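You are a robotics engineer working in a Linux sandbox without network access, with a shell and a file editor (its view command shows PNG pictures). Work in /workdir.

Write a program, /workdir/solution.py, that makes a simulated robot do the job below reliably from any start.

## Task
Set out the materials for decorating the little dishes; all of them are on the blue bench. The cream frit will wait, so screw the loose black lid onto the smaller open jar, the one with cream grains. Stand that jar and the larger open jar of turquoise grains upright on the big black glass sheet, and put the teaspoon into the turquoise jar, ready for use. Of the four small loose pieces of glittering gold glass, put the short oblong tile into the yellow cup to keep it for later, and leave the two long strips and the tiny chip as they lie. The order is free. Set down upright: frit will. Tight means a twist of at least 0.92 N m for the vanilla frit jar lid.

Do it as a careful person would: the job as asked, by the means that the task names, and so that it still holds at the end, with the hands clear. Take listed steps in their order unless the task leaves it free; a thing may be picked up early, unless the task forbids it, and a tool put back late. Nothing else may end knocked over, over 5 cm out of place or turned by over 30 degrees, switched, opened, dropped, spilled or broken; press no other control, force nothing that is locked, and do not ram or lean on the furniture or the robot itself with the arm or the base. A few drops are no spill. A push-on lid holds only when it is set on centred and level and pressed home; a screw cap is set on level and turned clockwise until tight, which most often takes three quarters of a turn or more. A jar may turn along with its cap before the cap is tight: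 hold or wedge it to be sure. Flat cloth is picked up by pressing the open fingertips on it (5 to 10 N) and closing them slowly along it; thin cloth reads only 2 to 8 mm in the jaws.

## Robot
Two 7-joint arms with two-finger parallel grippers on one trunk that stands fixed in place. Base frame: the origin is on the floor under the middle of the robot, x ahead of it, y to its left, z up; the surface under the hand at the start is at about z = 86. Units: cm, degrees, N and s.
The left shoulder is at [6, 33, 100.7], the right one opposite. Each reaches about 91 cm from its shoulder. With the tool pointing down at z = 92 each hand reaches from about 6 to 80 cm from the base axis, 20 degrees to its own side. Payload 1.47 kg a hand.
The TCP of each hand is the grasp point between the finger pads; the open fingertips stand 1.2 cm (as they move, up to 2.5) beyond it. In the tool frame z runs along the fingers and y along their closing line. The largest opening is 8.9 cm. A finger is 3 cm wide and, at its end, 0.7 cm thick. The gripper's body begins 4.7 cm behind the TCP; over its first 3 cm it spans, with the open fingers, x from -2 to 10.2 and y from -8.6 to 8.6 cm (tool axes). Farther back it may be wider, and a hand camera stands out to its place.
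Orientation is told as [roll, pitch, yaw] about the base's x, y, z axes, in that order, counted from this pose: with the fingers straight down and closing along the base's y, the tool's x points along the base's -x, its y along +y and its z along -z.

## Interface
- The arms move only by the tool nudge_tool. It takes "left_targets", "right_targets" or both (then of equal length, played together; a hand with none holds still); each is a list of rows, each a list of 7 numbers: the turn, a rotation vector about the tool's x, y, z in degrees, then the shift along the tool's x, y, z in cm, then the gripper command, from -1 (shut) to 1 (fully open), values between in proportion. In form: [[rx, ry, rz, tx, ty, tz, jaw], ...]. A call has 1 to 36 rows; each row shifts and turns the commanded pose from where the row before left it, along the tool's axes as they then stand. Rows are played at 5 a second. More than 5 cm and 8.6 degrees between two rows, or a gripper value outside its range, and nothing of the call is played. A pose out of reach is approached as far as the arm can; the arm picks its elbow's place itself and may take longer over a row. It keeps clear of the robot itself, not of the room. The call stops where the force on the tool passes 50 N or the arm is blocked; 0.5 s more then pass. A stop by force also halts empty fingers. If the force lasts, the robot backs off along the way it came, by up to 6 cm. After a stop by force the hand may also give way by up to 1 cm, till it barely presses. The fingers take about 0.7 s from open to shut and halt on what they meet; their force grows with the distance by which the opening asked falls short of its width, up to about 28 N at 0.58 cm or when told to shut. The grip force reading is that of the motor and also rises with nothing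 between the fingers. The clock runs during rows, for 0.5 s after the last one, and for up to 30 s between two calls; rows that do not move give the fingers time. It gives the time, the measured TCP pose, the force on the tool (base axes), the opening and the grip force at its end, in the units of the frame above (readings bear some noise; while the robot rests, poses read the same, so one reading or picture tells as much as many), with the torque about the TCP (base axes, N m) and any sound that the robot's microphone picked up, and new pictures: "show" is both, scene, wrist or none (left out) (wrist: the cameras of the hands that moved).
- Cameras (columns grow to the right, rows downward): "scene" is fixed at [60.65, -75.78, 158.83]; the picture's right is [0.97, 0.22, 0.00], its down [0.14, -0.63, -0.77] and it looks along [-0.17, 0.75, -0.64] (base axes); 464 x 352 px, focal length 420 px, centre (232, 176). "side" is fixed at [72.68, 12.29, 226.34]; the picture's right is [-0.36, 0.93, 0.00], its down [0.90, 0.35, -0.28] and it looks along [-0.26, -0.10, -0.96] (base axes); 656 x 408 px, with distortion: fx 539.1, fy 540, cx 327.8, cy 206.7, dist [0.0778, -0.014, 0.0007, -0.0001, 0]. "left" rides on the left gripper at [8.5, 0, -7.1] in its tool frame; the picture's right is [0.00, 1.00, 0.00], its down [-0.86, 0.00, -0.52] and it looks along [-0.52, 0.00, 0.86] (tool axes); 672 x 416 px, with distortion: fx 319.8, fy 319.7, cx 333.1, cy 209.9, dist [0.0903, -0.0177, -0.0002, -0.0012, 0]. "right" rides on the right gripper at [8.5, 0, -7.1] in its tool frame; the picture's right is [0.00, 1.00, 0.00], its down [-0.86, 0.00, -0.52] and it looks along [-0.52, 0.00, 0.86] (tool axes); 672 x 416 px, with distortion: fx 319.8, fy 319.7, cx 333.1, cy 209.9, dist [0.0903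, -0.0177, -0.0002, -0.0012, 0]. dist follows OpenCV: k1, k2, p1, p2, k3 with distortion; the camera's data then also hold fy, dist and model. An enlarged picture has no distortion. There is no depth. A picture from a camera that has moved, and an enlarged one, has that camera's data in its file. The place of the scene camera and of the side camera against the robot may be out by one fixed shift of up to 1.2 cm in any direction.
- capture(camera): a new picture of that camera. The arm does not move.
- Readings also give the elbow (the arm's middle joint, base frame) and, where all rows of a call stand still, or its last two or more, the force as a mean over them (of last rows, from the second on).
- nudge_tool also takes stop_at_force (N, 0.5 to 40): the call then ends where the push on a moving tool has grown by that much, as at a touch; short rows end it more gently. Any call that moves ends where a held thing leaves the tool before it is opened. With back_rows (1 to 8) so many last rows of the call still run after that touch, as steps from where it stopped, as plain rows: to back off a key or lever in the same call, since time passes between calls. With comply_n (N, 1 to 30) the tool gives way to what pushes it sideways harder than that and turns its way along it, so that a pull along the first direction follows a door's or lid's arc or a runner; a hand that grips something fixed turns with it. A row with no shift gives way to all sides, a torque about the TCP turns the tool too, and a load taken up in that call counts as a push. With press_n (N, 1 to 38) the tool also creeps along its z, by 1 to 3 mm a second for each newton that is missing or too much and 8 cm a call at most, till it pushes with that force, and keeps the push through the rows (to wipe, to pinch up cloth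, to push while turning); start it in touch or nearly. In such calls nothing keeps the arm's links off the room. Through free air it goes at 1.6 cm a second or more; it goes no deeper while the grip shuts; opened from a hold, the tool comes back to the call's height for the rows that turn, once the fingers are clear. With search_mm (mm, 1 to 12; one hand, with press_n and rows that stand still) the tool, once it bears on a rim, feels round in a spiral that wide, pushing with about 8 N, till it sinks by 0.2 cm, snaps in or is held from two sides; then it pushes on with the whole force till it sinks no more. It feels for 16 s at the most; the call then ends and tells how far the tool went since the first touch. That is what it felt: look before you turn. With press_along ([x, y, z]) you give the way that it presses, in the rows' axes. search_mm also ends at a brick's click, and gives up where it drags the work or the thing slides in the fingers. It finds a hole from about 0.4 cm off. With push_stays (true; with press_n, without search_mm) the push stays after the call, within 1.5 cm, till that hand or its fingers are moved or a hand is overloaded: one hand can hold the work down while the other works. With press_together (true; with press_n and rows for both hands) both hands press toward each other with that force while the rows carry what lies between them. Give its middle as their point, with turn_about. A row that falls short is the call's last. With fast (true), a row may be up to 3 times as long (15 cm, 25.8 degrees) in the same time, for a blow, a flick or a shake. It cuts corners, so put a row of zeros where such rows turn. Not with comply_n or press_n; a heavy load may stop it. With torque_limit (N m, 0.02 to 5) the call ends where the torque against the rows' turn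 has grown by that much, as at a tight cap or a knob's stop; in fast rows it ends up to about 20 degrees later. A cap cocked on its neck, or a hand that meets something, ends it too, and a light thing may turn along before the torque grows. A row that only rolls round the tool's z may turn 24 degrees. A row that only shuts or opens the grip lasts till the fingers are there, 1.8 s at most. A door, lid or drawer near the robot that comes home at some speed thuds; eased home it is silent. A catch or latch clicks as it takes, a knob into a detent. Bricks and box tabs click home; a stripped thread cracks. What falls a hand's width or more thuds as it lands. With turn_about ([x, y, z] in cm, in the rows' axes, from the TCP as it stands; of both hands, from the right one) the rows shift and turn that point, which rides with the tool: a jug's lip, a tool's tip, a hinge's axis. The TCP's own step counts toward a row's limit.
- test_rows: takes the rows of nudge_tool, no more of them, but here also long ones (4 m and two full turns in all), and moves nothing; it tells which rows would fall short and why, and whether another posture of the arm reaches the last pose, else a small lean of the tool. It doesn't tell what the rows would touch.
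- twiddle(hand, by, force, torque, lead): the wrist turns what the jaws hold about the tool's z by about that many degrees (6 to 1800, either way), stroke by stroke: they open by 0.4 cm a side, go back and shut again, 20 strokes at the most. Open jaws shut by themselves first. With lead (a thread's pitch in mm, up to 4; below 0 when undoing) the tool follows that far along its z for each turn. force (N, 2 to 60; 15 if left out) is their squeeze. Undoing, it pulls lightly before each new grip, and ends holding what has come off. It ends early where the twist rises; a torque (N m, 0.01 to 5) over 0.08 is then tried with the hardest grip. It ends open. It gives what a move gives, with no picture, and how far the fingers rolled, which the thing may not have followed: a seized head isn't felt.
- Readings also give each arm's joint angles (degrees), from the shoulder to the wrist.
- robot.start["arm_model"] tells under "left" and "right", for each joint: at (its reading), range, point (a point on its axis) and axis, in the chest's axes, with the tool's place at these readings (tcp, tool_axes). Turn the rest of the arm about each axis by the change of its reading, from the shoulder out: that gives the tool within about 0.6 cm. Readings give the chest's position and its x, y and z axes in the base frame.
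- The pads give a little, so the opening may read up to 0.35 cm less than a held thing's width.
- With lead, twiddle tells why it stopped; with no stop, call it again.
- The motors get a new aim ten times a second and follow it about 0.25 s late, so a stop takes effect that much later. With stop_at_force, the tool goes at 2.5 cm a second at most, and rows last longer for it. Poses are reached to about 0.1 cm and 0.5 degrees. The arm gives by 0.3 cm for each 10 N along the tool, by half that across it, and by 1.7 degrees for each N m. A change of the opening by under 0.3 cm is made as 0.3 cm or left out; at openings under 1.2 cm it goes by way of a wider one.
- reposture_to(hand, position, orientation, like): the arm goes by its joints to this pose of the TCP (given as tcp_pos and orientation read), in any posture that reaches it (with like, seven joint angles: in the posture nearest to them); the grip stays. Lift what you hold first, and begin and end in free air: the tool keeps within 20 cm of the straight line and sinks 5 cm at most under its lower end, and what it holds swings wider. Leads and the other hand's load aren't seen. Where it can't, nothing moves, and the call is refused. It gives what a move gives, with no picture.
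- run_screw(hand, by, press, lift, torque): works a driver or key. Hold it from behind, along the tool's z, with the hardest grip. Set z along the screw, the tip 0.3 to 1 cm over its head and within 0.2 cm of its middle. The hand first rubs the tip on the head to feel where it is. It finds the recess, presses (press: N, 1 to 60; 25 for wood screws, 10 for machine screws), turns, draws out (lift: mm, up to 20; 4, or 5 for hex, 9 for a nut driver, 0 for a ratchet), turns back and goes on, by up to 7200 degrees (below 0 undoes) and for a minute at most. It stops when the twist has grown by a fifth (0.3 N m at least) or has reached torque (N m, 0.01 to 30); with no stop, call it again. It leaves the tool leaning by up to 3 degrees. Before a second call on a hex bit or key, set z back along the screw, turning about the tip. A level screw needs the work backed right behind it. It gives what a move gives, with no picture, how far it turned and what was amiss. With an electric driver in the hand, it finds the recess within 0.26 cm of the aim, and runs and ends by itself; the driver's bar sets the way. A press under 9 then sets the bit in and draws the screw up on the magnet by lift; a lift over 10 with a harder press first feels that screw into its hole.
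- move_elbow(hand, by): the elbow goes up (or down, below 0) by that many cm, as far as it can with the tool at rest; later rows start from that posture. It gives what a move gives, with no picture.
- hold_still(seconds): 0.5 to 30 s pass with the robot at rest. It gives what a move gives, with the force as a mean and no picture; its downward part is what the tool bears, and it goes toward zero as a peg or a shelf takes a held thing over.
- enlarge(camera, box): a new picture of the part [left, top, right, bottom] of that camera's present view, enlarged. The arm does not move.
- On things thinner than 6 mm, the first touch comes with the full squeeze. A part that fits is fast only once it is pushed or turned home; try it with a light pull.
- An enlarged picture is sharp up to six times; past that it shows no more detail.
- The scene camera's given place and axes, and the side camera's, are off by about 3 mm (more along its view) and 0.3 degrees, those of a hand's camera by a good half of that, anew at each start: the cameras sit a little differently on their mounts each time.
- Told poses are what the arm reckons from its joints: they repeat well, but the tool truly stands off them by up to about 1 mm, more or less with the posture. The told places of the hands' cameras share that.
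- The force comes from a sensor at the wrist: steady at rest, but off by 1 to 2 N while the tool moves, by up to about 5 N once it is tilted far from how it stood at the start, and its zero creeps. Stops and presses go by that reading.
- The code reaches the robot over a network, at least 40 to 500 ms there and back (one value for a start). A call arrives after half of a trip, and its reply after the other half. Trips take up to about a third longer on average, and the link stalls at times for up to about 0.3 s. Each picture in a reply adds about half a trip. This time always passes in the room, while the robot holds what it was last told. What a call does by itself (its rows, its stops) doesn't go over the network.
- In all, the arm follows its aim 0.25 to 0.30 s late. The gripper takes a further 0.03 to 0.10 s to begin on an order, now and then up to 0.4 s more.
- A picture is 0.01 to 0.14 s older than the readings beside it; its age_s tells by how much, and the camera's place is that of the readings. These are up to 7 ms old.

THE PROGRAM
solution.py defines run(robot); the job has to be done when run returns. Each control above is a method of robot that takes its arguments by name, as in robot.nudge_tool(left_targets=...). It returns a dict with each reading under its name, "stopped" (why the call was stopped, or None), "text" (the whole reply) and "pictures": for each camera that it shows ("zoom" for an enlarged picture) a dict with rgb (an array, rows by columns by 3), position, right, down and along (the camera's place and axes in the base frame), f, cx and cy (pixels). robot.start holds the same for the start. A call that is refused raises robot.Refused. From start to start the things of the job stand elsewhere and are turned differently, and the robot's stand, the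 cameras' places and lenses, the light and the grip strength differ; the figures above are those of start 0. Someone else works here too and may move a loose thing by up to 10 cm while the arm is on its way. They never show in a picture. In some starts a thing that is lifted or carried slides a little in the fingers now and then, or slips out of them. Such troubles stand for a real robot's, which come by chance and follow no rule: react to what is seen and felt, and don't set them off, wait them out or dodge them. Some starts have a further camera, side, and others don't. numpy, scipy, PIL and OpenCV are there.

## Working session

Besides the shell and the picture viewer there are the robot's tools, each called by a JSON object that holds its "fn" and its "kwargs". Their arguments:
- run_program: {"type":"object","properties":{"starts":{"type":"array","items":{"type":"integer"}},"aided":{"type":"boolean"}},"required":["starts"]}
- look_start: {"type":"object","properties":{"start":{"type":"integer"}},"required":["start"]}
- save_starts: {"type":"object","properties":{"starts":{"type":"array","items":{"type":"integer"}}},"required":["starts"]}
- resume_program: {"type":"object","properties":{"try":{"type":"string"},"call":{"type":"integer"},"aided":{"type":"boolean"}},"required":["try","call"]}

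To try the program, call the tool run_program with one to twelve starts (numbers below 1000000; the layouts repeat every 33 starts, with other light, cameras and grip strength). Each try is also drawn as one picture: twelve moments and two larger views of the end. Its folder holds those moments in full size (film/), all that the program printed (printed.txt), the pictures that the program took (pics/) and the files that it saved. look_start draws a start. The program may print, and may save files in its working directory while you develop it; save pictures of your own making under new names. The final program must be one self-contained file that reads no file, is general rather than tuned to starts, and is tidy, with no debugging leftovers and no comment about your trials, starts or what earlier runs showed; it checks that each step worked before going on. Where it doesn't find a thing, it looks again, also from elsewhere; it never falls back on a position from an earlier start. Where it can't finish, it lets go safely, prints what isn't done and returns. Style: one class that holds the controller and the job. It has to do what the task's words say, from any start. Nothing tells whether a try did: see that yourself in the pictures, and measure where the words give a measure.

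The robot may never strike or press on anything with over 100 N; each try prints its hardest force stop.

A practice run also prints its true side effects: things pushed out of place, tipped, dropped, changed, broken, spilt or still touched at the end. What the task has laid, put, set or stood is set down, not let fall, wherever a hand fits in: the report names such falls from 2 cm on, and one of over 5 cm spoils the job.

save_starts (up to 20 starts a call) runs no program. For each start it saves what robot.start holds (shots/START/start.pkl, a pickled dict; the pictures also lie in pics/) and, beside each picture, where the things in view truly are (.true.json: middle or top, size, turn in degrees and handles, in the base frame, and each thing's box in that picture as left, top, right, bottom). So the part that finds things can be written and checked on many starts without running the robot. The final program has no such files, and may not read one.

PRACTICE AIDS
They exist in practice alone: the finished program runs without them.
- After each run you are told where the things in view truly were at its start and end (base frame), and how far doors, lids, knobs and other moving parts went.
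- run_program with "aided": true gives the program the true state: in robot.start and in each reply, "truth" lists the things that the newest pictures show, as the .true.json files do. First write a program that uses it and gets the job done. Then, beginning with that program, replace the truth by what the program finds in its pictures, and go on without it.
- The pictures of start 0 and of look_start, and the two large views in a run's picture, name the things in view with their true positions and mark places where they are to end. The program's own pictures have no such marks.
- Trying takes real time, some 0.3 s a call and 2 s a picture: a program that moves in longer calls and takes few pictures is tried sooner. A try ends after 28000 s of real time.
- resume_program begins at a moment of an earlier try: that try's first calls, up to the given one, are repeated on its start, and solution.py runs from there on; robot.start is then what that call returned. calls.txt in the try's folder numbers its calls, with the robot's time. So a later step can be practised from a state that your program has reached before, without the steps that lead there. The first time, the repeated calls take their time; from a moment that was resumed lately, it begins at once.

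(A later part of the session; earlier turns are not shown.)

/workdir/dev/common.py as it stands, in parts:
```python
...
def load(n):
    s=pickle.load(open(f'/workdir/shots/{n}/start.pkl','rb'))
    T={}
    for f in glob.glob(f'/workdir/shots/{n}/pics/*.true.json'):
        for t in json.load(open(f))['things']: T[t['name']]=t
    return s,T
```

```bash
cd /workdir && cat src/d_job.py
```

```text
    # ---------------------------------------------------------------- finding

    def look(self, hand):
        return self.develop(hand, self.robot.capture(camera=hand)["pictures"][hand])

    def note(self, views, reach=None):
        """Update the places of the loose things that these views show well; give the names of those."""
        seen = set()
        for name in sorted(self.loose - {held["name"] for held in self.held.values() if held}):
            area = WORK_AREA
            if reach is not None:
                if name not in self.things or name == "tile" or apart(self.things[name]["place"], reach) > 26:
                    continue
                area = around(self.things[name]["place"], 11)
            sightings = [found for view in views if (found := self.find(view, name, area)) and found["score"] > 0.55]
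            if sightings:
                self.things[name] = max(sightings, key=lambda found: found["score"])
                seen.add(name)
        return seen

    def surveys(self, hand, first=0):
        """Look over the bench from one viewpoint after another, giving each view and what it showed."""
        for viewpoint in np.roll(VIEWPOINTS, -first, axis=0):
            self.to_viewpoint(hand, viewpoint)
            view = self.look(hand)
            yield view, self.note([view])

    def search(self, hand, name, first=0):
        if not any(name in seen for _, seen in self.surveys(hand, first)):
            raise RuntimeError(f"the {name} is nowhere to be seen")
        return self.things[name]

    def sight(self, hand, name, heading, height, stand_off):
        """Look at a thing from close above the place where it was; give where it is, or None if it has gone."""
        place = self.things[name]["place"]
        pose = stance(hand, at(place, BENCH + height) - stand_off * unit(heading), heading)
        while self.room(hand, [pose]) < 1.0:
            pose = raised(pose, 1.0)
        self.fly(hand, in_reach(hand, pose))
        view = self.look(hand)
        self.note([view], reach=place)
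        found = self.find(view, name, around(place, 12))
        if found is None or found["score"] < (0.8 if name == "tile" else 0.5):
            self.things.pop(name)
            return None
        self.things[name] = found
        return dict(found, view=view, axes=self.pose(hand)[1][:2, :2]) if apart(found["place"], place) < 1.2 else None

    def locate(self, hand, name, heading_for, height, twice=False, stand_off=0.0):
        """Hover at a thing until a picture confirms its place, ending at the heading that heading_for(thing) gives.

        Looking twice, from opposite sides, also measures the error of the hand's camera.
        """
        for attempt in range(6):
            thing = self.things.get(name) or self.search(hand, name, attempt)
            heading = heading_for(thing)
            first = None
            if twice:
                turn = wrap(heading - outward(hand, thing["place"]))
                opposite = heading - np.copysign(min(180, abs(turn) + WRIST_RANGE), turn)
                first = self.sight(hand, name, opposite, height, stand_off)
                if first is None:
                    continue
                heading = heading_for(first) if "heading" in first else heading
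            found = self.sight(hand, name, heading, height, stand_off)
            if found is None or ("heading" in found and abs(wrap(heading_for(found) - heading)) > 8):
                continue
            if first:
                change = found["axes"] - first["axes"]
                if abs(np.linalg.det(change)) < 2:
                    continue
                error = np.linalg.solve(change, found["place"] - first["place"])
                self.camera_error[hand] = self.camera_error.get(hand, 0) + error
                found["shift"] = found["axes"] @ error
                self.things[name]["place"] = found["place"] = found["place"] - found["shift"]
            return found
        raise RuntimeError(f"the place of the {name} could not be confirmed")

    def upright_choices(self, hand, positions):
        """For each heading that the wrist allows at all these positions, the stances with the fingers down."""
        headings = outward(hand, positions[0]) + np.arange(-150, 151, 10)
        choices = [[np.array([*position, heading, 0.0]) for position in positions] for heading in headings]
        return [poses for poses in choices if all(wrist_allows(hand, pose) for pose in poses)]

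    def free_spots(self, hand, name, ground, radius):
        """Places on the bare sheet or bench where a thing of this radius can stand, with the margin that each leaves."""
        for view, _ in self.surveys(hand):
            places, reach = self.bare_ground(view, ground)
            margin = reach - radius
            for x, y, size, top in self.obstacles((name,)):
                gap = np.hypot(*(places - [x, y]).T) - size - radius
                margin = np.minimum(margin, gap - (4.0 if top > BENCH + 8 else 0.5))
            if margin.max(initial=0) > 0.8:
                return places[margin > 0.8], margin[margin > 0.8]
        raise RuntimeError(f"no free place for the {name} was seen")

    def bench_spot(self, hand, name, radius, suits):
        """The free place in the near part of the bench that is closest to a thing and suits."""
        start = self.things[name]["place"]
        places = [place for place in self.free_spots(hand, name, "bench", radius)[0][::7] if 30 < place[0] < 52]
        spot = next(filter(suits, sorted(places, key=lambda place: apart(place, start))), None)
        if spot is None:
            raise RuntimeError(f"no better place for the {name} was found")
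        return spot

    # ---------------------------------------------------------------- the job

    def roomiest_grip(self, hand, name, grips):
        """Of these grips (reach, turn, lean) on a flat thing, the stance of the one that has most room."""
        choices = [[astride(hand, self.things[name], *grip)] for grip in grips]
        choices = [poses for poses in choices if wrist_allows(hand, poses[0])] or choices
        return self.roomiest(hand, choices, ignored=(name,), liked=outward(hand, choices[0][0]) + 60 * SIDE[hand])[0]

    def make_room(self, hand, name, wanted, grips, width, length):
        """Take a flat thing by one of these grips and lay it down where the wanted stance has room."""
        start = self.things[name]["place"]
        spot = self.bench_spot(hand, name, length / 2, lambda place: self.room(
            hand, [wanted + [*(place - start), 0, 0, 0]], ignored=(name,)) > 2.0)
        self.set_jaws(hand, width + 1.2)
        thing = self.locate(hand, name, lambda _: self.roomiest_grip(hand, name, grips)[3], 14.0)
        self.pinch(hand, name, self.roomiest_grip(hand, name, grips), width, length, max(width - 0.8, 0))
        self.fly(hand, self.now(hand) + [*(spot - thing["place"]), 0, 0, 0], SWERVES, step=1.0)
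        self.touch_down(hand, 3.0)
        self.release(hand, 0.6)
        self.things[name]["place"] = spot

    def tile_is_kept(self, hand):
        cup = self.locate(hand, "cup", lambda _: self.now(hand)[3], 16.0, stand_off=4.0)
        if self.shows_tile_in(cup):
            self.loose.discard("tile")
            self.things.pop("tile", None)
        return "tile" not in self.loose

    def take_tile(self, hand):
        """Pick up the tile by its long sides; give how far along it the fingers stand from its middle."""
        lengthwise, crosswise = [(0, 0), (0, 180)], [(0, 90), (0, -90)]
        for _ in range(2):
            self.set_jaws(hand, TILE_WIDTH + 0.55)
            tile = self.locate(hand, "tile", lambda _: self.roomiest_grip(hand, "tile", lengthwise)[3], 11.0, twice=True)
            pose = self.roomiest_grip(hand, "tile", lengthwise)
            along = self.clear_of_gold(tile, pose[3], self.width(hand))
            pose[:3] += along * unit(pose[3])
            if self.room(hand, [pose], ignored=("tile",)) > 0.3:
                self.pinch(hand, "tile", pose, TILE_WIDTH, TILE_LENGTH, TILE_WIDTH - 0.3)
                return along
            self.make_room(hand, "tile", pose, crosswise, TILE_LENGTH, TILE_LENGTH)
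        raise RuntimeError("there is no room at the tile")

    def keep_tile(self, hand="left"):
        """Put the gold tile into the yellow cup."""
        self.take_turn(hand)
        self.set_jaws(hand, TILE_WIDTH + 0.55)
        if not {"tile", "cup"} <= self.things.keys() and self.tile_is_kept(hand):
            return

        def over_cup(cup):
            return self.roomiest(hand, self.upright_choices(hand, [at(cup["place"], BENCH + 4.0)]), ignored=("cup",))[0][3]

        along = self.take_tile(hand)
        self.skim(hand, "cup", 11.0)
        cup = self.locate(hand, "cup", over_cup, 9.5, stand_off=4.0)
        heading = self.now(hand)[3]
        pose = stance(hand, at(cup["place"], BENCH + 4.1) + 0.2 * along * unit(heading), heading)
        self.need_room(hand, pose, "cup")
        self.move(hand, raised(pose, 4.9), step=1.5)
        if self.touch_down(hand, 4.9, force=2.0, step=0.4):
            if self.now(hand)[2] > pose[2] + 0.4:
                raise RuntimeError("the tile did not get down into the cup")
            self.move(hand, raised(self.now(hand), 0.3))
        self.release(hand, 0.4)
        self.things.pop("tile")
        self.move(hand, raised(self.now(hand), 1.0), step=0.5)
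        self.set_jaws(hand, 1.3)
        self.withdraw(hand)
        if not self.tile_is_kept(hand):
            raise RuntimeError("the tile is not seen in the cup")

    def take_round(self, hand, name, spot=None, liked=None, twice=False):
        """Take a lid or a jar from above, at a heading that also suits the spot where it is to go."""
        shape = ROUND[name]
        height, width = shape["grip"]
        opening = min(width + 1.8, OPEN)

        def heading_for(thing):
            positions = [at(place, BENCH + height) for place in (thing["place"], spot) if place is not None]
            return self.roomiest(hand, self.upright_choices(hand, positions), opening, (name,), liked)[0][3]

        self.set_jaws(hand, opening)
        thing = self.locate(hand, name, heading_for, shape["circle"][1] + 10, twice or hand not in self.camera_error)
        pose = stance(hand, at(thing["place"], self.foot_height(name) + height), self.now(hand)[3])
        self.need_room(hand, pose, name)
        self.move(hand, raised(pose, 2.6), step=1.0)
        self.move(hand, pose, step=0.4, stop_at_force=4.0)
        outline = [shape["radius"] * unit(angle) + z * UP for angle in range(0, 360, 20)
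                   for z in np.linspace(height - shape["height"], height, 4)]
        self.grasp(hand, name, width, outline)
        position, axes = self.pose(hand)
        return (at(thing["place"], position[2]) - position) @ axes[:, 0]

    def carry(self, hand, name, spot):
        """Take a jar, carry it low around whatever is in the way, and set it down upright."""
        self.take_round(hand, name, spot)
        lifted = raised(self.now(hand), 1.8)
        self.move(hand, lifted, step=0.6)
        self.fly(hand, np.array([*spot, *lifted[2:]]), SWERVES, step=0.6, stop_at_force=6.0)
        if self.touch_down(hand, 2.6, force=4.0) is None:
            raise RuntimeError(f"the {name} jar did not come to stand")
        self.things[name]["place"] = self.pose(hand)[0][:2]
        self.release(hand, 1.8)

    def stand_jar(self, hand, name):
        """Stand a jar on the bare black sheet, toward the hand's own side, and see that it is there."""
        self.take_turn(hand)
        places, margins = self.free_spots(hand, name, "sheet", ROUND[name]["radius"])
        spot = places[np.argmin(places[:, 0] - 0.5 * SIDE[hand] * places[:, 1] - 4 * np.minimum(margins, 1.7))]
        self.carry(hand, name, spot)
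        heading = self.now(hand)[3]
        jar = self.locate(hand, name, lambda _: heading, ROUND[name]["circle"][1] + 10)
        if apart(jar["place"], spot) > 0.8:
            raise RuntimeError(f"the {name} jar does not stand where it was set")

    def stand_turquoise(self):
        self.stand_jar("right", "turquoise")

    def stand_vanilla(self):
        self.stand_jar("left", "closed")

    def take_spoon(self, hand):
        """Pick up the spoon near the end of its handle, the hand leaning back from the bowl."""
        for _ in range(2):
            self.set_jaws(hand, SPOON_WIDTH + 2.0)
            spoon = self.locate(hand, "spoon", lambda spoon: spoon["heading"], 14.0, twice=hand not in self.camera_error)
            pose = astride(hand, spoon, -3.6, 0, 30)
            if self.room(hand, [pose, raised(pose, 6.0)], ignored=("spoon",)) > 0.3:
                return self.pinch(hand, "spoon", pose, SPOON_WIDTH, SPOON_LENGTH)
            grips = list(itertools.product((-2.0, 0.0, -4.0, -5.5), (0, 180), (0, 25, -25)))
            self.make_room(hand, "spoon", pose, grips, SPOON_WIDTH, SPOON_LENGTH)
        raise RuntimeError("there is no room at the spoon")

    def put_spoon(self, hand="right"):
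        """Take the spoon by its handle, tip it bowl down and stand it in the turquoise jar."""
        self.take_turn(hand)
        self.take_spoon(hand)
        bowl = self.held[hand]["points"][-1]
        self.skim(hand, "turquoise", 14.0)

        def dipped(jar, heading, height):
            return stance(hand, at(jar["place"], BENCH + height) - aim(heading, -50) @ bowl, heading, -50)

        def beside_jar(jar):
            choices = [[dipped(jar, outward(hand, jar["place"]) + turn, 2.0)] for turn in (-130, -110, -90, 90, 110, 130)]
            return self.roomiest(hand, choices, ignored=("turquoise",))[0][3]

        jar = self.locate(hand, "turquoise", beside_jar, 19.5)
        if not self.on_sheet(jar["place"], ROUND["turquoise"]["radius"] - 0.5):
            self.done.discard(self.stand_turquoise)
            raise RuntimeError("the turquoise jar is no longer on the sheet")
        heading = self.now(hand)[3]
        self.need_room(hand, dipped(jar, heading, 2.0), "turquoise")
        self.fly(hand, dipped(jar, heading, 13.0), step=2.5)
        self.touch_down(hand, 8.0, force=2.0, step=0.5) or self.touch_down(hand, 4.6, force=2.0, step=0.2)
        if self.now(hand)[2] > dipped(jar, heading, 4.5)[2]:
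            raise RuntimeError("the spoon did not get down into the jar")
        self.release(hand, 0.8)
        self.loose.discard("spoon")
        self.things.pop("spoon")
        pose = self.now(hand)
        self.move(hand, pose - np.array([*8 * aim(*pose[3:])[:, 2], 0, 0]), step=1.0)
        self.withdraw(hand)
        jar = self.locate(hand, "turquoise", lambda _: heading, 24.0)
        if stray := self.find(jar["view"], "spoon", around(jar["place"], 15)):
            self.things["spoon"] = stray
            if self.sight(hand, "spoon", heading + 90, 22.0, 0.0):
                self.loose.add("spoon")
                raise RuntimeError("the spoon lies beside the jar")
            self.things.pop("spoon", None)

    def start_lid(self, hand="left"):
        """Set the lid on the jar of cream grains and run it down its thread."""
        self.take_turn(hand)
        jar = self.things.get("vanilla") or self.search(hand, "vanilla")
        off_centre = self.take_round(hand, "lid", liked=outward(hand, jar["place"]) + 150, twice=True)
        self.move(hand, raised(self.now(hand), 1.5), step=0.6)
        self.skim(hand, "vanilla", 12.0)
        jar = self.locate(hand, "vanilla", lambda jar: outward(hand, jar["place"]) + 150, 12.7, stand_off=5.0)
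        heading = self.now(hand)[3]
        seated = stance(hand, at(jar["place"], self.foot_height("vanilla") + 10.2) - off_centre * unit(heading), heading)
        self.need_room(hand, seated, "vanilla")
        idle = self.seat_lid(hand, seated)
        start = raised(self.now(hand), -0.1)
        centre = start[:3] + off_centre * unit(heading)
        turns = [np.array([*(centre - off_centre * unit(heading - turn) - UP * THREAD_PITCH * turn / 450), heading - turn, 0])
                 for turn in np.arange(0, 263, 7.5)]
        clear = list(itertools.takewhile(lambda pose: self.room(hand, [pose], ignored=("vanilla",)) > 0.5, turns))
        self.play(hand, clear, torque_limit=0.3)
        self.move(hand, raised(self.now(hand), 0.8), step=0.2)
        self.rest(hand, 4)
        if idle[0, 2] - self.wrench(hand)[0, 2] < 0.9:
            raise RuntimeError("the lid does not bear the jar when it is lifted")
        self.loose = self.loose - {"lid", "vanilla"} | {"closed"}
        self.things.pop("lid")
        self.things["closed"] = self.things.pop("vanilla")
        self.held[hand].update(name="closed", home=raised(self.now(hand), -0.8))
        self.touch_down(hand, 1.5, step=0.1)
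        self.release(hand)

    def seat_lid(self, hand, seated):
        """Lower the lid over the neck, and give the wrench that the hand felt while the lid hung free.

        Where the lid rides on the rim, it is lifted and shifted toward the side that bears.
        """
        self.move(hand, raised(seated, 2.5), raised(seated, 1.5), step=1.0)
        for shift in np.linspace(0.14, 0.07, 12):
            self.rest(hand, 3)
            if abs(self.width(hand) - self.held[hand]["width"]) > 0.025:
                raise RuntimeError("the lid slid in the fingers")
            idle = self.wrench(hand)
            height = self.touch_down(hand, 2.2, step=0.1)
            if height is None:
                raise RuntimeError("the lid met no jar")
            if height < seated[2] + 0.5:
                return idle
            self.play(hand, [raised(self.now(hand), -0.2)] * 3)
            force, moment = self.wrench(hand) - idle
            if force[2] > 1.5:
                toward = np.array([-moment[1], moment[0]])
                seated[:2] = self.pose(hand)[0][:2] + shift * toward / max(np.linalg.norm(toward), 0.02)
                self.move(hand, raised(self.now(hand), 0.5), raised(seated, self.now(hand)[2] + 0.5 - seated[2]), step=0.5)
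        raise RuntimeError("the lid would not go over the neck")

    def holding_stances(self, place):
        """The stances in which the right hand comes from the side to hold a jar; None if it cannot do so there."""
        if any(apart(place, other) < 8 for other in self.awkward):
            return None
        choices = [[stance("right", at(place, BENCH + HOLDING_HEIGHT) - back * unit(heading), heading, HOLDING_LEAN)
                    for back in (5.0, 0.0)] for heading in (90, 100, 80, 110, 70) if heading > 70 or place[0] > 38]
        return next((poses for poses in choices if self.room("right", poses, OPEN, ("closed",)) > 1.2), None)

    def hold_jar(self, hand, back, around_jar):
        self.take_turn(hand)
        self.set_jaws(hand, OPEN)
        self.reposture(hand, stance(hand, FREE_AIR, 90, HOLDING_LEAN), HOLDING_POSTURE)
        self.move(hand, raised(back, BENCH + 24 - back[2]), step=2.5)
        self.move(hand, back, around_jar, step=0.5, stop_at_force=5.0)
        self.set_jaws(hand, 0.0)
        self.rest(hand, 1)
        if abs(self.width(hand) - 2 * ROUND["closed"]["radius"]) > 0.45:
            raise RuntimeError("the holding hand missed the jar")

    def tighten_lid(self, hand="left", holder="right"):
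        """Hold the jar with one hand and turn the lid tight with the other."""
        if self.twist >= AIMED_TWIST:
            return
        self.take_turn(hand)
        jar = self.locate(hand, "closed", lambda _: self.now(hand)[3], 19.4)
        if self.holding_stances(jar["place"]) is None:
            self.carry(hand, "closed", self.bench_spot(hand, "closed", ROUND["closed"]["radius"], lambda place: (
                abs(place[1]) < 20 and self.holding_stances(place + [1, 0]) is not None)))
            jar = self.locate(hand, "closed", lambda _: self.now(hand)[3], 19.4)
        stances = self.holding_stances(jar["place"])
        if stances is None:
            raise RuntimeError("there is no room to hold the jar")
        self.awkward.append(jar["place"])
        self.hold_jar(holder, *stances)
        heading = min(stances[1][3] + 25, outward(hand, jar["place"]) + WRIST_RANGE)
        self.set_jaws(hand, 7.9)
        self.fly(hand, stance(hand, at(jar["place"], BENCH + 19.4), heading))
        lid = self.fit_circle(self.look(hand), "closed", at(jar["place"], self.foot_height("closed") + 9.4), least=0.35)
        if lid is None:
            raise RuntimeError("the lid is not seen on the held jar")
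        self.things["closed"]["place"] = lid["place"]
        pose = stance(hand, at(lid["place"], self.foot_height("closed") + ROUND["closed"]["grip"][0]), heading)
        self.move(hand, raised(pose, 2.6), step=1.0)
        self.move(hand, pose, step=0.5, stop_at_force=4.0)
        self.awkward.pop()
        self.twist_tight(hand, pose, heading - stances[1][3] + 35)
        self.withdraw(hand)
        self.withdraw(holder)
        if self.twist < TIGHT + 0.05:
            raise RuntimeError(f"the lid took a twist of only {self.twist:.2f} N m")

    def twist_tight(self, hand, pose, stroke):
        """Turn the lid clockwise, stroke by stroke and ever less at a time, noting the greatest twist that it takes."""
        for _ in range(8):
            self.move(hand, pose, step=0.5)
            idle = self.wrench(hand)[1, 2]
            self.set_jaws(hand, 0.0)
            if abs(self.width(hand) - ROUND["closed"]["grip"][1]) > 0.45:
                raise RuntimeError("the fingers missed the lid")
            turned, stalls = 0.0, 0
            while turned < stroke and self.twist < AIMED_TWIST and stalls < 3:
                turned += np.clip((AIMED_TWIST + 0.05 - self.twist) / 0.065, 2.5, 15.0)
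                end = pose - np.array([0, 0, 0, min(turned, stroke), 0])
                if self.play(hand, between(self.now(hand), end, 1.0, 3.0) + [end]):
                    raise RuntimeError("the hand was stopped while turning the lid")
                twist = self.wrench(hand)[1, 2] - idle
                stalls = stalls + 1 if 0.6 < twist < self.twist + 0.02 else 0
                self.twist = max(self.twist, twist)
            self.release(hand)
            if self.twist >= AIMED_TWIST or (stalls and self.twist > TIGHT + 0.05):
                return

    def run(self):
        steps = [(self.keep_tile, None, "the tile is not in the cup"),
                 (self.stand_turquoise, None, "the turquoise jar is not on the sheet"),
                 (self.put_spoon, self.stand_turquoise, "the spoon is not in the turquoise jar"),
                 (self.start_lid, None, "the lid is not on its jar"),
                 (self.tighten_lid, self.start_lid, "the lid is not tight"),
                 (self.stand_vanilla, self.tighten_lid, "the cream jar is not on the sheet")]
        self.note([self.develop(hand, self.robot.start["pictures"][hand]) for hand in SIDE])
        for _ in range(3):
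            for step, needed, _ in steps:
                for _ in range(3):
                    if step in self.done or (needed and needed not in self.done):
                        break
                    try:
                        step()
                        self.done.add(step)
                    except (RuntimeError, self.robot.Refused) as trouble:
                        print(f"Setback in {step.__name__}: {trouble}")
                        self.free_hands()
        self.free_hands()
        undone = [words for step, _, words in steps if step not in self.done]
        print("Not done: " + "; ".join(undone) + "." if undone else "The job is done.")


def run(robot):
    FritSetter(robot).run()
```

```bash
cd /workdir && cat dev/trace.py dev/build.sh dev/sub.py dev/st.py dev/lg.sh; ls; ls runs 2>/dev/null | tail -15
```

```text
# ---- development tracing
LIMIT = 6
SHORT={'frit cup':'cup','vanilla frit jar lid':'lid','turquoise frit jar':'tur','vanilla frit jar':'van','teaspoon':'spn','dichroic glass tile':'tile'}
class Traced:
    def __init__(s, robot):
        s.r = robot; s.start = robot.start; s.Refused = robot.Refused; s.f = open('log.txt', 'w'); s.n = 0; s.job = None; s.views = 0
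    def log(s, *a):
        print(*a, file=s.f, flush=True)
    def __getattr__(s, name):
        def call(**kw):
            import sys
            fr = sys._getframe(1); chain = []
            while fr and fr.f_code.co_name != 'run':
                chain.append(fr.f_code.co_name); fr = fr.f_back
            try: rep = getattr(s.r, name)(**kw)
            except s.Refused as e:
                s.log('REFUSED', name, e); raise
            s.n += 1
            where = '>'.join([c for c in chain[::-1] if c not in ('play','move','rest','look','stand_jar') and c[0] != '<'][-3:])
            if 'clock' in rep:
                h = kw.get('hand') or ('left' if 'left_targets' in kw else 'right')
                s.log(f"{s.n} {rep['clock']} {where} {h[0]} n{len(kw.get(h+'_targets',[]))} p={rep[h+'_tcp_pos']} o={rep[h+'_orientation']} F={rep[h+'_wrist_force']} M={rep[h+'_moment']} w={rep[h+'_gripper_width']} g={rep[h+'_grasp_force']} q7={rep[h+'_joint angles'][6]:.0f} {('STOP '+str(rep['stopped'])[:90]) if rep['stopped'] else ''}".replace(', ', ','))
                for ln in rep['text'].split('\n'):
                    if not ln.startswith(('left_', 'right_', 'chest', 'clock', 'left joints', 'right joints', 'stopped in')) and 'mean' not in ln: s.log('     |', ln[:200])
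            else:
                s.log(s.n, where, name, kw, ' '.join(f"{SHORT[t['name']]}{t['centre']}/{t['yaw']:.0f}/{t['tilt']}".replace(', ', ',') for t in rep.get('truth', []) if t['name'] in SHORT))
            return rep
        return call


def run(robot):
    import pickle
    t = Traced(robot); job = FritSetter(t)
    find = job.find
    def logged(view, name, area=WORK_AREA):
        f = find(view, name, area)
        t.log('        find', name, f and {k: np.round(v, 2).tolist() for k, v in f.items()}); return f
    job.find = logged
    develop = job.develop
    def kept(hand, picture):
        pickle.dump(dict(pic=picture, hand=hand, rep={k: v for k, v in job.reading.items() if k not in ('pictures', 'truth')}, held=job.held, err=job.camera_error, bench=job.bench_colour), open(f'v{t.n:03d}_{hand}.pkl', 'wb'))
        return develop(hand, picture)
    job.develop = kept
    free = job.free_hands; count = []
    def freed():
        t.log('FREE HANDS'); free(); count.append(1)
        if len(count) > LIMIT: raise SystemExit
    job.free_hands = freed
    try: job.run()
    except SystemExit: print("aborted")
    finally: t.log('camera error', job.camera_error)
#!/bin/bash
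cd /workdir
cat src/a_head.py src/b_motion.py src/c_vision.py src/d_job.py > solution.py
[ "$1" = dev ] && cat dev/trace.py >> solution.py
[ -n "$2" ] && cat $2 >> solution.py
python3 -c "import ast;ast.parse(open('solution.py').read())" && wc -l solution.py
def sub(f,a,b):
    f='/workdir/'+f; s=open(f).read(); assert s.count(a)==1,(f,a,s.count(a)); open(f,'w').write(s.replace(a,b))
A,B,C,D='src/a_head.py','src/b_motion.py','src/c_vision.py','src/d_job.py'
def block(f, start, end, new):
    f='/workdir/'+f; s=open(f).read(); a=s.index(start); b=s.index(end, a); open(f,'w').write(s[:a]+new+s[b:])
import sys,glob,re
for d in sorted(sum((glob.glob(f'/workdir/runs/{a}*') for a in sys.argv[1:]),[])):
    print('==',d.split('/')[-1], '|', open(d+'/printed.txt').read().strip().replace('\n',' | ')[-900:])
    try: L=open(d+'/log.txt').read().split('\n')
    except: continue
    seat=sum('seat_lid>touch_down' in l for l in L)
    tw=[float(re.search(r'M=\[[^,]*,[^,]*,([^\]]*)\]',l).group(1)) for l in L if 'twist_tight l' in l]
    print('     seat tries',seat,' twists',tw[-12:])
#!/bin/bash
# lg.sh run from to [findname]
awk -v a=$2 -v b=$3 -v f="${4:-NONE}" '/^[0-9]+ /{n=$1} n>=a && n<=b { if ($1=="find") { if ($2 ~ f) print } else print }' /workdir/runs/$1/log.txt | sed -e 's/stopped in row \([0-9]*\) ([a-z]* hand): /r\1 /' -e 's/the force on the tool changed.*/touch/' -e "s/capture {'camera': '[a-z]*'}/CAP/" -e 's/locate>sight/L>s/' | cut -c1-${W:-215}
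dev
pics
runs
shots
solution.py
src
src_015
start0
015_start9
016_start7
017_start7
018_start12
018_start43
018_start44
018_start46
018_start47
018_start48
018_start50
018_start51
018_start52
018_start53
018_start54
018_start7
```

```bash
cd /workdir && python dev/st.py 018 2>&1 | cut -c1-220 | head -90
```

```text
== 018_start12 | Setback in put_spoon: the spoon slipped out of the fingers | Setback in stand_vanilla: the closed jar does not stand where it was set | Setback in stand_vanilla: the left hand fell short of its aim | Set
     seat tries 3  twists [0.06, 0.01, 0.04, 0.05, -0.01, 0.06, 0.66, 1.12, 1.28]
== 018_start43 | Setback in keep_tile: the tile slipped out of the fingers | Setback in keep_tile: the tile slipped out of the fingers | Setback in put_spoon: the fingers missed the spoon | Setback in start_lid: the lid 
     seat tries 2  twists [0.04, 0.04, 0.02, 0.04, -0.03, 0.03, 0.01, 0.34, 1.13]
== 018_start44 | The job is done.
     seat tries 2  twists [0.07, 0.06, 0.05, 0.05, 0.0, 0.05, 0.07, 0.55, 1.12, 1.23]
== 018_start46 | The job is done.
     seat tries 1  twists [0.02, 0.02, 0.03, 0.03, -0.02, 0.04, 0.08, 0.97, 1.15]
== 018_start47 | Setback in keep_tile: the place of the cup could not be confirmed | The job is done.
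     seat tries 1  twists [0.07, 0.06, 0.05, 0.07, 0.01, 0.07, 0.14, 1.02, 1.19]
== 018_start48 | Setback in keep_tile: the fingers missed the tile | Setback in keep_tile: there is no room for the left hand at the tile | Setback in keep_tile: the fingers missed the tile | Setback in stand_vanilla: th
     seat tries 2  twists [0.07, 0.07, 0.06, 0.06, 0.0, 0.37, 0.98, 0.75, 0.98, 1.19]
== 018_start50 | Setback in keep_tile: the tile slipped out of the fingers | Setback in put_spoon: the spoon slipped out of the fingers | Setback in stand_vanilla: the left hand fell short of its aim | While freeing the 
     seat tries 4  twists [0.08, 0.05, 0.06, 0.29, 0.01, 1.06, 1.15, 1.34]
== 018_start51 | The job is done.
     seat tries 4  twists [0.05, -0.01, 0.04, 0.05, -0.01, 0.04, 0.71, 1.14]
== 018_start52 | Setback in keep_tile: the tile slipped out of the fingers | Setback in keep_tile: the tile slipped out of the fingers | Setback in put_spoon: the spoon slipped out of the fingers | The job is done.
     seat tries 1  twists [0.06, 0.07, 0.06, 0.0, 0.07, 0.49, 0.7, 0.74, 0.0, 1.07, 1.13, 1.35]
== 018_start53 | Setback in put_spoon: the spoon slipped out of the fingers | Setback in put_spoon: the spoon slipped out of the fingers | Setback in put_spoon: the spoon slipped out of the fingers | Setback in start_lid
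     seat tries 1  twists [0.05, 0.03, 0.06, 0.04, -0.01, 0.05, 0.38, 0.96, 0.93, 1.17]
== 018_start54 | The job is done.
     seat tries 1  twists [0.06, 0.01, 0.05, 0.06, 0.0, 0.03, 0.29, 0.92, 0.47, 1.12, 1.19]
== 018_start7 | Setback in put_spoon: the fingers missed the spoon | The job is done.
     seat tries 1  twists [0.06, 0.04, 0.04, 0.04, -0.01, 0.04, 0.77, 1.13, 1.21]
```

```bash
cd /workdir && for s in 12 48 50 53; do echo == $s; cat runs/018_start$s/printed.txt | cut -c1-200; done; grep -n "stand_vanilla" runs/018_start50/log.txt | head -30 | cut -c1-230
```

```text
== 12
Setback in put_spoon: the spoon slipped out of the fingers
Setback in stand_vanilla: the closed jar does not stand where it was set
Setback in stand_vanilla: the left hand fell short of its aim
Setback in stand_vanilla: the left hand fell short of its aim
Setback in stand_vanilla: the left hand fell short of its aim
Setback in stand_vanilla: the left hand fell short of its aim
Setback in stand_vanilla: the left hand fell short of its aim
aborted
== 48
Setback in keep_tile: the fingers missed the tile
Setback in keep_tile: there is no room for the left hand at the tile
Setback in keep_tile: the fingers missed the tile
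Setback in stand_vanilla: the closed jar does not stand where it was set
Setback in stand_vanilla: the left hand fell short of its aim
While freeing the left hand: the left hand fell short of its aim
Setback in stand_vanilla: the left hand fell short of its aim
Setback in stand_vanilla: the left hand fell short of its aim
While freeing the left hand: the left hand fell short of its aim
aborted
== 50
Setback in keep_tile: the tile slipped out of the fingers
Setback in put_spoon: the spoon slipped out of the fingers
Setback in stand_vanilla: the left hand fell short of its aim
While freeing the left hand: the left hand fell short of its aim
Setback in stand_vanilla: the left hand fell short of its aim
Setback in stand_vanilla: the left hand fell short of its aim
Setback in stand_vanilla: the left hand fell short of its aim
Setback in stand_vanilla: the left hand fell short of its aim
aborted
== 53
Setback in put_spoon: the spoon slipped out of the fingers
Setback in put_spoon: the spoon slipped out of the fingers
Setback in put_spoon: the spoon slipped out of the fingers
Setback in start_lid: the lid slid in the fingers
Setback in put_spoon: the spoon is nowhere to be seen
Setback in put_spoon: the spoon is nowhere to be seen
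Setback in put_spoon: the spoon is nowhere to be seen
aborted
251:174 stand_vanilla>free_spots>surveys capture {'camera': 'left'} tile[46.4,34.6,86.5]/-137/0 cup[46.2,34.6,88.8]/30/0 van[29.6,11.1,90.5]/126/0 tur[58.7,-19.7,91.8]/61/0 spn[58.8,-21.6,95.1]/98/72 lid[29.6,11.1,94.6]/15/0
260:178 459.6 stand_vanilla>carry>take_round l n9 p=[29.51,11.18,98.18] o=[-0.3,-0.1,-2.5] F=[0.9,-0.3,0.5] M=[0.03,0.13,0.02] w=8.56 g=0.0 q7=-87 
261:179 462.2 stand_vanilla>carry>take_round l n8 p=[29.56,11.19,95.55] o=[-0.3,-0.1,-2.5] F=[1.0,0.1,0.7] M=[-0.03,0.15,0.02] w=8.56 g=0.2 q7=-87 
264:182 467.0 stand_vanilla>carry l n4 p=[29.53,11.2,97.38] o=[-0.4,-0.1,-2.5] F=[0.7,0.2,-1.8] M=[-0.03,0.1,0.01] w=6.64 g=27.6 q7=-87 
265:183 476.6 stand_vanilla>carry>fly l n36 p=[49.7,3.78,97.44] o=[0.1,-0.3,-2.5] F=[1.1,0.2,-1.7] M=[-0.05,0.17,0.01] w=6.64 g=27.9 q7=-107 
266:184 481.7 stand_vanilla>carry>fly l n18 p=[59.27,0.26,97.44] o=[0.0,-0.3,-2.5] F=[0.5,0.0,-1.7] M=[-0.01,0.08,0.02] w=6.64 g=28.1 q7=-121 
267:185 485.1 stand_vanilla>carry>touch_down l n18 p=[59.28,0.22,95.95] o=[0.0,-0.2,-2.5] F=[0.7,0.0,-1.2] M=[-0.01,0.09,0.02] w=6.64 g=27.8 q7=-120 STOP stopped in row 13 (left hand): the force on the tool changed by as much as w
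278:193 stand_vanilla>free_spots>surveys capture {'camera': 'left'} tile[46.4,34.6,86.5]/-137/0 cup[46.2,34.6,88.8]/30/0 van[59.3,0.3,90.8]/126/0 tur[58.7,-19.7,91.8]/61/0 spn[58.8,-21.6,95.1]/99/72 lid[59.3,0.3,94.9]/15/0
288:197 506.9 stand_vanilla>carry>take_round l n8 p=[59.32,0.39,98.62] o=[-0.2,-0.3,-1.3] F=[0.6,0.0,0.5] M=[0.0,0.09,0.02] w=8.44 g=0.1 q7=-145 
289:198 509.4 stand_vanilla>carry>take_round l n8 p=[59.29,0.36,96.06] o=[-0.2,-0.3,-1.3] F=[0.7,-0.4,0.5] M=[0.05,0.11,0.02] w=8.44 g=0.1 q7=-145 
292:201 513.9 stand_vanilla>carry l n4 p=[59.27,0.36,97.83] o=[-0.1,-0.3,-1.7] F=[0.9,0.0,-1.8] M=[0.0,0.14,0.02] w=6.64 g=27.5 q7=-146 
293:202 518.2 stand_vanilla>carry>fly l n24 p=[66.78,0.77,97.79] o=[-0.1,-0.2,-1.3] F=[1.0,-0.2,-2.2] M=[0.01,0.15,0.02] w=6.64 g=27.4 q7=-151 
295:203 519.6 stand_vanilla>carry>fly r n0 p=[35.96,-62.02,120.0] o=[0.0,-0.2,44.9] F=[0.1,0.4,0.8] M=[-0.07,0.04,0.02] w=8.88 g=0.0 q7=91 
303:210 stand_vanilla>free_spots>surveys capture {'camera': 'left'} tile[46.4,34.6,86.5]/-137/0 cup[46.2,34.6,88.8]/30/0 van[59.3,0.4,90.8]/126/0 tur[58.7,-19.7,91.8]/61/0 spn[58.8,-21.6,95.0]/100/72 lid[59.3,0.4,94.9]/15/0
313:214 540.8 stand_vanilla>carry>take_round l n8 p=[59.21,0.48,98.62] o=[0.0,0.1,-1.4] F=[0.5,-0.3,0.6] M=[0.03,0.07,0.03] w=8.56 g=0.0 q7=-146 
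314:215 543.3 stand_vanilla>carry>take_round l n8 p=[59.25,0.51,95.99] o=[0.1,0.1,-1.4] F=[0.7,-0.1,0.4] M=[0.0,0.12,0.02] w=8.56 g=0.1 q7=-147 
317:218 547.8 stand_vanilla>carry l n4 p=[59.26,0.5,97.83] o=[0.0,0.0,-1.4] F=[0.8,0.1,-1.8] M=[-0.03,0.12,0.02] w=6.64 g=27.9 q7=-147 
318:219 552.0 stand_vanilla>carry>fly l n24 p=[66.78,0.83,97.76] o=[0.0,-0.1,-1.4] F=[1.1,0.0,-1.9] M=[-0.01,0.16,0.02] w=6.64 g=27.9 q7=-152 
320:220 553.4 stand_vanilla>carry>fly r n0 p=[36.0,-62.01,119.99] o=[0.0,-0.2,44.9] F=[0.5,0.5,0.6] M=[-0.08,0.1,0.02] w=8.88 g=0.2 q7=91 
328:227 stand_vanilla>free_spots>surveys capture {'camera': 'left'} tile[46.4,34.6,86.5]/-137/0 cup[46.2,34.6,88.8]/30/0 van[59.3,0.5,90.8]/125/0 tur[58.7,-19.7,91.8]/61/0 spn[58.8,-21.6,95.0]/100/72 lid[59.3,0.5,94.9]/15/0
338:231 575.1 stand_vanilla>carry>take_round l n8 p=[59.24,0.49,98.6] o=[-0.2,0.2,-1.2] F=[1.0,0.3,0.5] M=[-0.06,0.16,0.02] w=8.56 g=0.0 q7=-149 
339:232 577.7 stand_vanilla>carry>take_round l n8 p=[59.24,0.46,96.01] o=[-0.2,0.2,-1.3] F=[0.5,0.3,0.1] M=[-0.05,0.09,0.02] w=8.56 g=0.0 q7=-148 
342:235 582.3 stand_vanilla>carry l n4 p=[59.24,0.49,97.9] o=[-0.2,0.2,-1.2] F=[0.6,0.4,-1.8] M=[-0.08,0.1,0.02] w=6.68 g=28.0 q7=-148 
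343:236 586.4 stand_vanilla>carry>fly l n24 p=[66.73,0.75,97.83] o=[-0.3,0.0,-1.3] F=[0.1,0.4,-1.3] M=[-0.04,0.07,0.02] w=6.68 g=28.1 q7=-153 
345:237 587.8 stand_vanilla>carry>fly r n0 p=[36.0,-62.01,119.99] o=[0.0,-0.2,44.9] F=[0.2,0.5,0.6] M=[-0.08,0.06,0.02] w=8.88 g=0.1 q7=91 
353:244 stand_vanilla>free_spots>surveys capture {'camera': 'left'} tile[46.4,34.6,86.5]/-137/0 cup[46.2,34.6,88.8]/30/0 van[59.3,0.6,90.8]/125/0 tur[58.7,-19.7,91.8]/61/0 spn[58.8,-21.6,95.0]/100/72 lid[59.3,0.6,94.9]/15/0
363:248 609.6 stand_vanilla>carry>take_round l n8 p=[59.21,0.59,98.57] o=[-0.2,0.0,-1.7] F=[0.7,0.0,0.4] M=[0.0,0.11,0.02] w=8.56 g=0.0 q7=-149 
364:249 612.1 stand_vanilla>carry>take_round l n8 p=[59.23,0.56,96.0] o=[-0.2,0.0,-1.7] F=[1.1,0.2,0.6] M=[-0.04,0.17,0.03] w=8.56 g=0.0 q7=-149 
367:252 617.0 stand_vanilla>carry l n4 p=[59.2,0.6,97.79] o=[-0.1,0.0,-1.7] F=[1.0,0.1,-2.0] M=[-0.03,0.16,0.02] w=6.64 g=28.0 q7=-149 
368:253 621.2 stand_vanilla>carry>fly l n24 p=[66.72,0.81,97.71] o=[-0.1,0.1,-1.7] F=[0.6,0.2,-1.7] M=[-0.04,0.1,0.02] w=6.64 g=27.6 q7=-153 
```

```bash
cd /workdir && python - <<'E'
import pickle,glob
s=pickle.load(open('shots/0/start.pkl','rb')) if glob.glob('shots/0/start.pkl') else None
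print(s.keys())
for h in ('left','right'):
    m=s['arm_model'][h]
    print(h, type(m), m.keys() if isinstance(m,dict) else len(m))
    print(str(m)[:1400])
E
```

```text
dict_keys(['stopped', 'text', 'clock', 'left_tcp_pos', 'left_orientation', 'left_wrist_force', 'left_moment', 'left_gripper_width', 'left_grasp_force', 'left_joint angles', 'left_elbow', 'right_tcp_pos', 'right_orientation', 'right_wrist_force', 'right_moment', 'right_gripper_width', 'right_grasp_force', 'right_joint angles', 'right_elbow', 'chest position', 'chest axes', 'pictures', 'arm_model'])
left <class 'dict'> dict_keys(['at', 'range', 'point', 'axis', 'slides', 'tcp', 'tool_axes'])
{'at': [51.43, -26.62, -16.55, 94.41, -7.87, 111.1, -146.28], 'range': [[-175.0, 175.0], [-116.0, 118.0], [-175.0, 175.0], [-3.0, 181.0], [-175.0, 175.0], [-95.0, 178.0], [-175.0, 175.0]], 'point': [[6.0, 33.0, 0.0], [6.0, 33.0, 0.0], [-2.18, 43.26, 26.19], [1.79, 40.68, 28.45], [26.67, 25.35, 47.93], [26.67, 25.35, 47.93], [32.99, 21.14, 38.22]], 'axis': [[0.0, 0.0, -1.0], [0.7819, 0.6235, 0.0], [0.2793, -0.3503, -0.894], [0.5907, 0.7967, -0.1276], [-0.7762, 0.5179, -0.3595], [0.555, 0.8319, 0.0002], [0.0003, -0.0004, 1.0]], 'slides': [False, False, False, False, False, False, False], 'tcp': [32.98, 21.15, 23.24], 'tool_axes': [[-1.0, -0.0002, 0.0003], [-0.0002, 1.0, 0.0004], [-0.0003, 0.0004, -1.0]]}
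right <class 'dict'> dict_keys(['at', 'range', 'point', 'axis', 'slides', 'tcp', 'tool_axes'])
{'at': [37.7, -8.87, 5.48, 71.0, 0.97, 117.85, -136.39], 'range': [[-175.0, 175.0], [-116.0, 118.0], [-175.0, 175.0], [-3.0, 181.0], [-175.0, 175.0], [-95.0, 178.0], [-175.0, 175.0]], 'point': [[6.0, -33.0, 0.0], [6.0, -33.0, 0.0], [2.43, -35.76, 28.95], [6.21, -32.21, 29.76], [25.45, -13.73, 52.6], [25.45, -13.73, 52.6], [30.95, -8.5, 42.89]], 'axis': [[0.0, 0.0, 1.0], [-0.6115, 0.7912, 0.0], [-0.122, -0.0943, 0.9881], [-0.6834, 0.7299, -0.0147], [0.6409, 0.6094, 0.4668], [-0.6892, 0.7246, 0.0003], [-0.0005, 0.0, -1.0]], 'slides': [False, False, False, False, False, False, False], 'tcp': [30.94, -8.5, 27.91], 'tool_axes': [[-1.0, 0.0007, 0.0005], [0.0007, 1.0, 0.0], [-0.0005, 0.0, -1.0]]}
```

```bash
cd /workdir && for s in 12 48 43; do echo == $s; n=$(grep -n "stand_vanilla>carry>touch_down" runs/018_start$s/log.txt | head -1 | cut -d: -f1); sed -n "$((n-1)),$((n+9))p" runs/018_start$s/log.txt | grep -v "find [cst]" | sed -e 's/tile\[.*van\[/van[/' -e 's/stopped in row.*/touch/' | cut -c1-200; done; n=$(grep -n "stand_vanilla>carry>touch_down" runs/018_start50/log.txt | head -1 | cut -d: -f1); sed -n "$((n)),$((n+8))p" runs/018_start50/log.txt | cut -c1-260
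```

```text
== 12
160 385.4 stand_vanilla>carry>fly l n24 p=[61.14,-1.91,97.28] o=[0.2,0.0,1.6] F=[-0.3,0.0,-1.8] M=[0.0,-0.06,-0.01] w=6.55 g=27.9 q7=-151 
161 388.8 stand_vanilla>carry>touch_down l n18 p=[61.18,-1.98,95.83] o=[0.2,0.0,1.6] F=[-0.3,0.1,-1.1] M=[-0.03,-0.04,-0.01] w=6.55 g=28.4 q7=-152 STOP touch
162 389.8 carry>release>set_jaws l n2 p=[61.18,-1.99,95.81] o=[0.3,0.0,1.6] F=[-0.2,-0.1,-0.4] M=[0.04,-0.04,-0.01] w=8.37 g=0.2 q7=-151 
163 391.4 locate>sight>fly l n4 p=[60.21,-1.35,105.38] o=[0.2,0.0,1.6] F=[-0.2,-0.1,0.4] M=[0.01,-0.03,-0.01] w=8.4 g=0.0 q7=-150 
164 stand_vanilla>locate>sight capture {'camera': 'left'} van[61.2,-3.4,90.8]/-4/0 tur[58.8,-19.8,91.8]/45/0 spn[59.7,-18.2,95.1]/-122/71 lid[61.2,-3.4,94.9]/-73/0
165 392.7 locate>sight>fly l n2 p=[59.65,-2.29,105.37] o=[0.2,0.0,1.7] F=[-0.2,0.1,0.6] M=[-0.01,-0.03,-0.01] w=8.4 g=0.1 q7=-149 
166 stand_vanilla>locate>sight capture {'camera': 'left'} van[61.2,-3.4,90.8]/-4/0 tur[58.8,-19.8,91.8]/45/0 spn[59.7,-18.2,95.1]/-122/71 lid[61.2,-3.4,94.9]/-73/0
== 48
170 481.8 stand_vanilla>carry>fly l n15 p=[59.38,5.09,97.34] o=[-0.2,-0.2,0.6] F=[0.1,-0.3,-2.5] M=[0.04,0.02,0.0] w=6.65 g=27.8 q7=-123 
171 485.5 stand_vanilla>carry>touch_down l n18 p=[59.41,5.08,95.88] o=[-0.2,-0.1,0.5] F=[0.0,-0.6,-2.4] M=[0.09,0.01,0.01] w=6.65 g=27.6 q7=-123 STOP touch
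172 486.8 carry>release>set_jaws l n2 p=[59.38,5.08,95.85] o=[0.2,0.0,0.6] F=[0.3,0.1,-0.7] M=[0.03,0.04,0.0] w=8.5 g=0.1 q7=-122 
173 488.5 locate>sight>fly l n4 p=[59.34,4.99,105.4] o=[0.2,0.0,0.5] F=[0.4,-0.4,-0.2] M=[0.06,0.07,0.0] w=8.5 g=0.1 q7=-127 
174 stand_vanilla>locate>sight capture {'camera': 'left'} van[59.1,10.1,90.8]/-15/0 tur[58.9,-14.7,91.8]/-160/0 spn[58.3,-13.0,94.8]/-70/72 lid[59.1,10.1,94.9]/-82/0
175 490.6 locate>sight>fly l n3 p=[59.14,9.95,105.43] o=[0.2,0.0,0.6] F=[0.1,-0.6,-0.3] M=[0.09,0.01,-0.01] w=8.5 g=0.0 q7=-129 
176 stand_vanilla>locate>sight capture {'camera': 'left'} van[59.1,10.1,90.8]/-15/0 tur[58.9,-14.7,91.8]/-160/0 spn[58.3,-13.0,94.8]/-70/72 lid[59.1,10.1,94.9]/-82/0
== 43
207 563.8 stand_vanilla>carry>fly l n35 p=[59.08,10.16,97.28] o=[-0.1,0.0,-2.5] F=[0.3,0.2,-2.2] M=[-0.05,0.03,-0.02] w=6.71 g=27.3 q7=-164 
208 567.1 stand_vanilla>carry>touch_down l n18 p=[59.13,10.17,96.06] o=[-0.1,0.1,-2.5] F=[0.2,0.2,-1.5] M=[-0.08,0.0,-0.01] w=6.71 g=28.2 q7=-164 STOP touch
209 568.4 carry>release>set_jaws l n2 p=[59.14,10.19,96.05] o=[-0.2,0.0,-2.5] F=[0.2,0.4,-0.4] M=[-0.08,0.01,-0.02] w=8.56 g=0.0 q7=-164 
210 570.1 locate>sight>fly l n4 p=[59.03,10.15,105.39] o=[-0.1,0.0,-2.5] F=[0.4,0.4,0.1] M=[-0.07,0.04,-0.02] w=8.56 g=0.0 q7=-163 
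211 stand_vanilla>locate>sight capture {'camera': 'left'} van[59.2,14.1,90.8]/-52/0 tur[59.0,-9.8,91.8]/-68/0 spn[59.5,-8.0,95.0]/-101/71 lid[59.2,14.1,94.9]/-114/0
212 572.2 locate>sight>fly l n3 p=[59.14,14.05,105.38] o=[-0.1,0.0,-2.5] F=[0.3,0.1,0.1] M=[-0.03,0.03,-0.02] w=8.56 g=0.1 q7=-166 
213 stand_vanilla>locate>sight capture {'camera': 'left'} van[59.2,14.1,90.8]/-52/0 tur[59.0,-9.8,91.8]/-68/0 spn[59.5,-8.0,95.0]/-101/71 lid[59.2,14.1,94.9]/-114/0
185 485.1 stand_vanilla>carry>touch_down l n18 p=[59.28,0.22,95.95] o=[0.0,-0.2,-2.5] F=[0.7,0.0,-1.2] M=[-0.01,0.09,0.02] w=6.64 g=27.8 q7=-120 STOP stopped in row 13 (left hand): the force on the tool changed by as much as was asked; the 
186 486.6 carry>release>set_jaws l n2 p=[59.29,0.21,95.97] o=[0.0,-0.3,-2.5] F=[0.8,0.1,0.8] M=[-0.04,0.12,0.02] w=8.44 g=0.2 q7=-120 
187 488.1 locate>sight>fly l n4 p=[59.23,0.34,103.03] o=[0.0,-0.2,-2.5] F=[0.4,-0.4,0.5] M=[0.03,0.11,0.01] w=8.44 g=0.2 q7=-126 
     | left hand out of reach, approached as far as the arm can: row 3 (row 3: joint 1 at its end (1 is at the shoulder); short by 2.4 cm and 0.0 degrees)
188 489.5 locate>sight>fly r n0 p=[36.02,-61.99,120.02] o=[-0.1,-0.2,45.3] F=[0.4,0.4,0.5] M=[-0.04,0.08,0.02] w=8.88 g=0.1 q7=91 
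FREE HANDS
189 490.6 freed>free_hands>withdraw l n4 p=[59.26,0.35,103.21] o=[-0.2,0.1,-2.6] F=[0.7,-0.1,0.1] M=[0.0,0.11,0.01] w=8.44 g=0.0 q7=-126 
     | left hand out of reach, approached as far as the arm can: row 1 (row 1: joint 1 at its end (1 is at the shoulder); short by 1.8 cm and 0.0 degrees)
190 491.9 freed>free_hands>withdraw r n0 p=[36.02,-62.0,120.02] o=[-0.1,-0.2,45.3] F=[0.6,0.4,0.9] M=[-0.06,0.11,0.02] w=8.88 g=0.1 q7=91 
```

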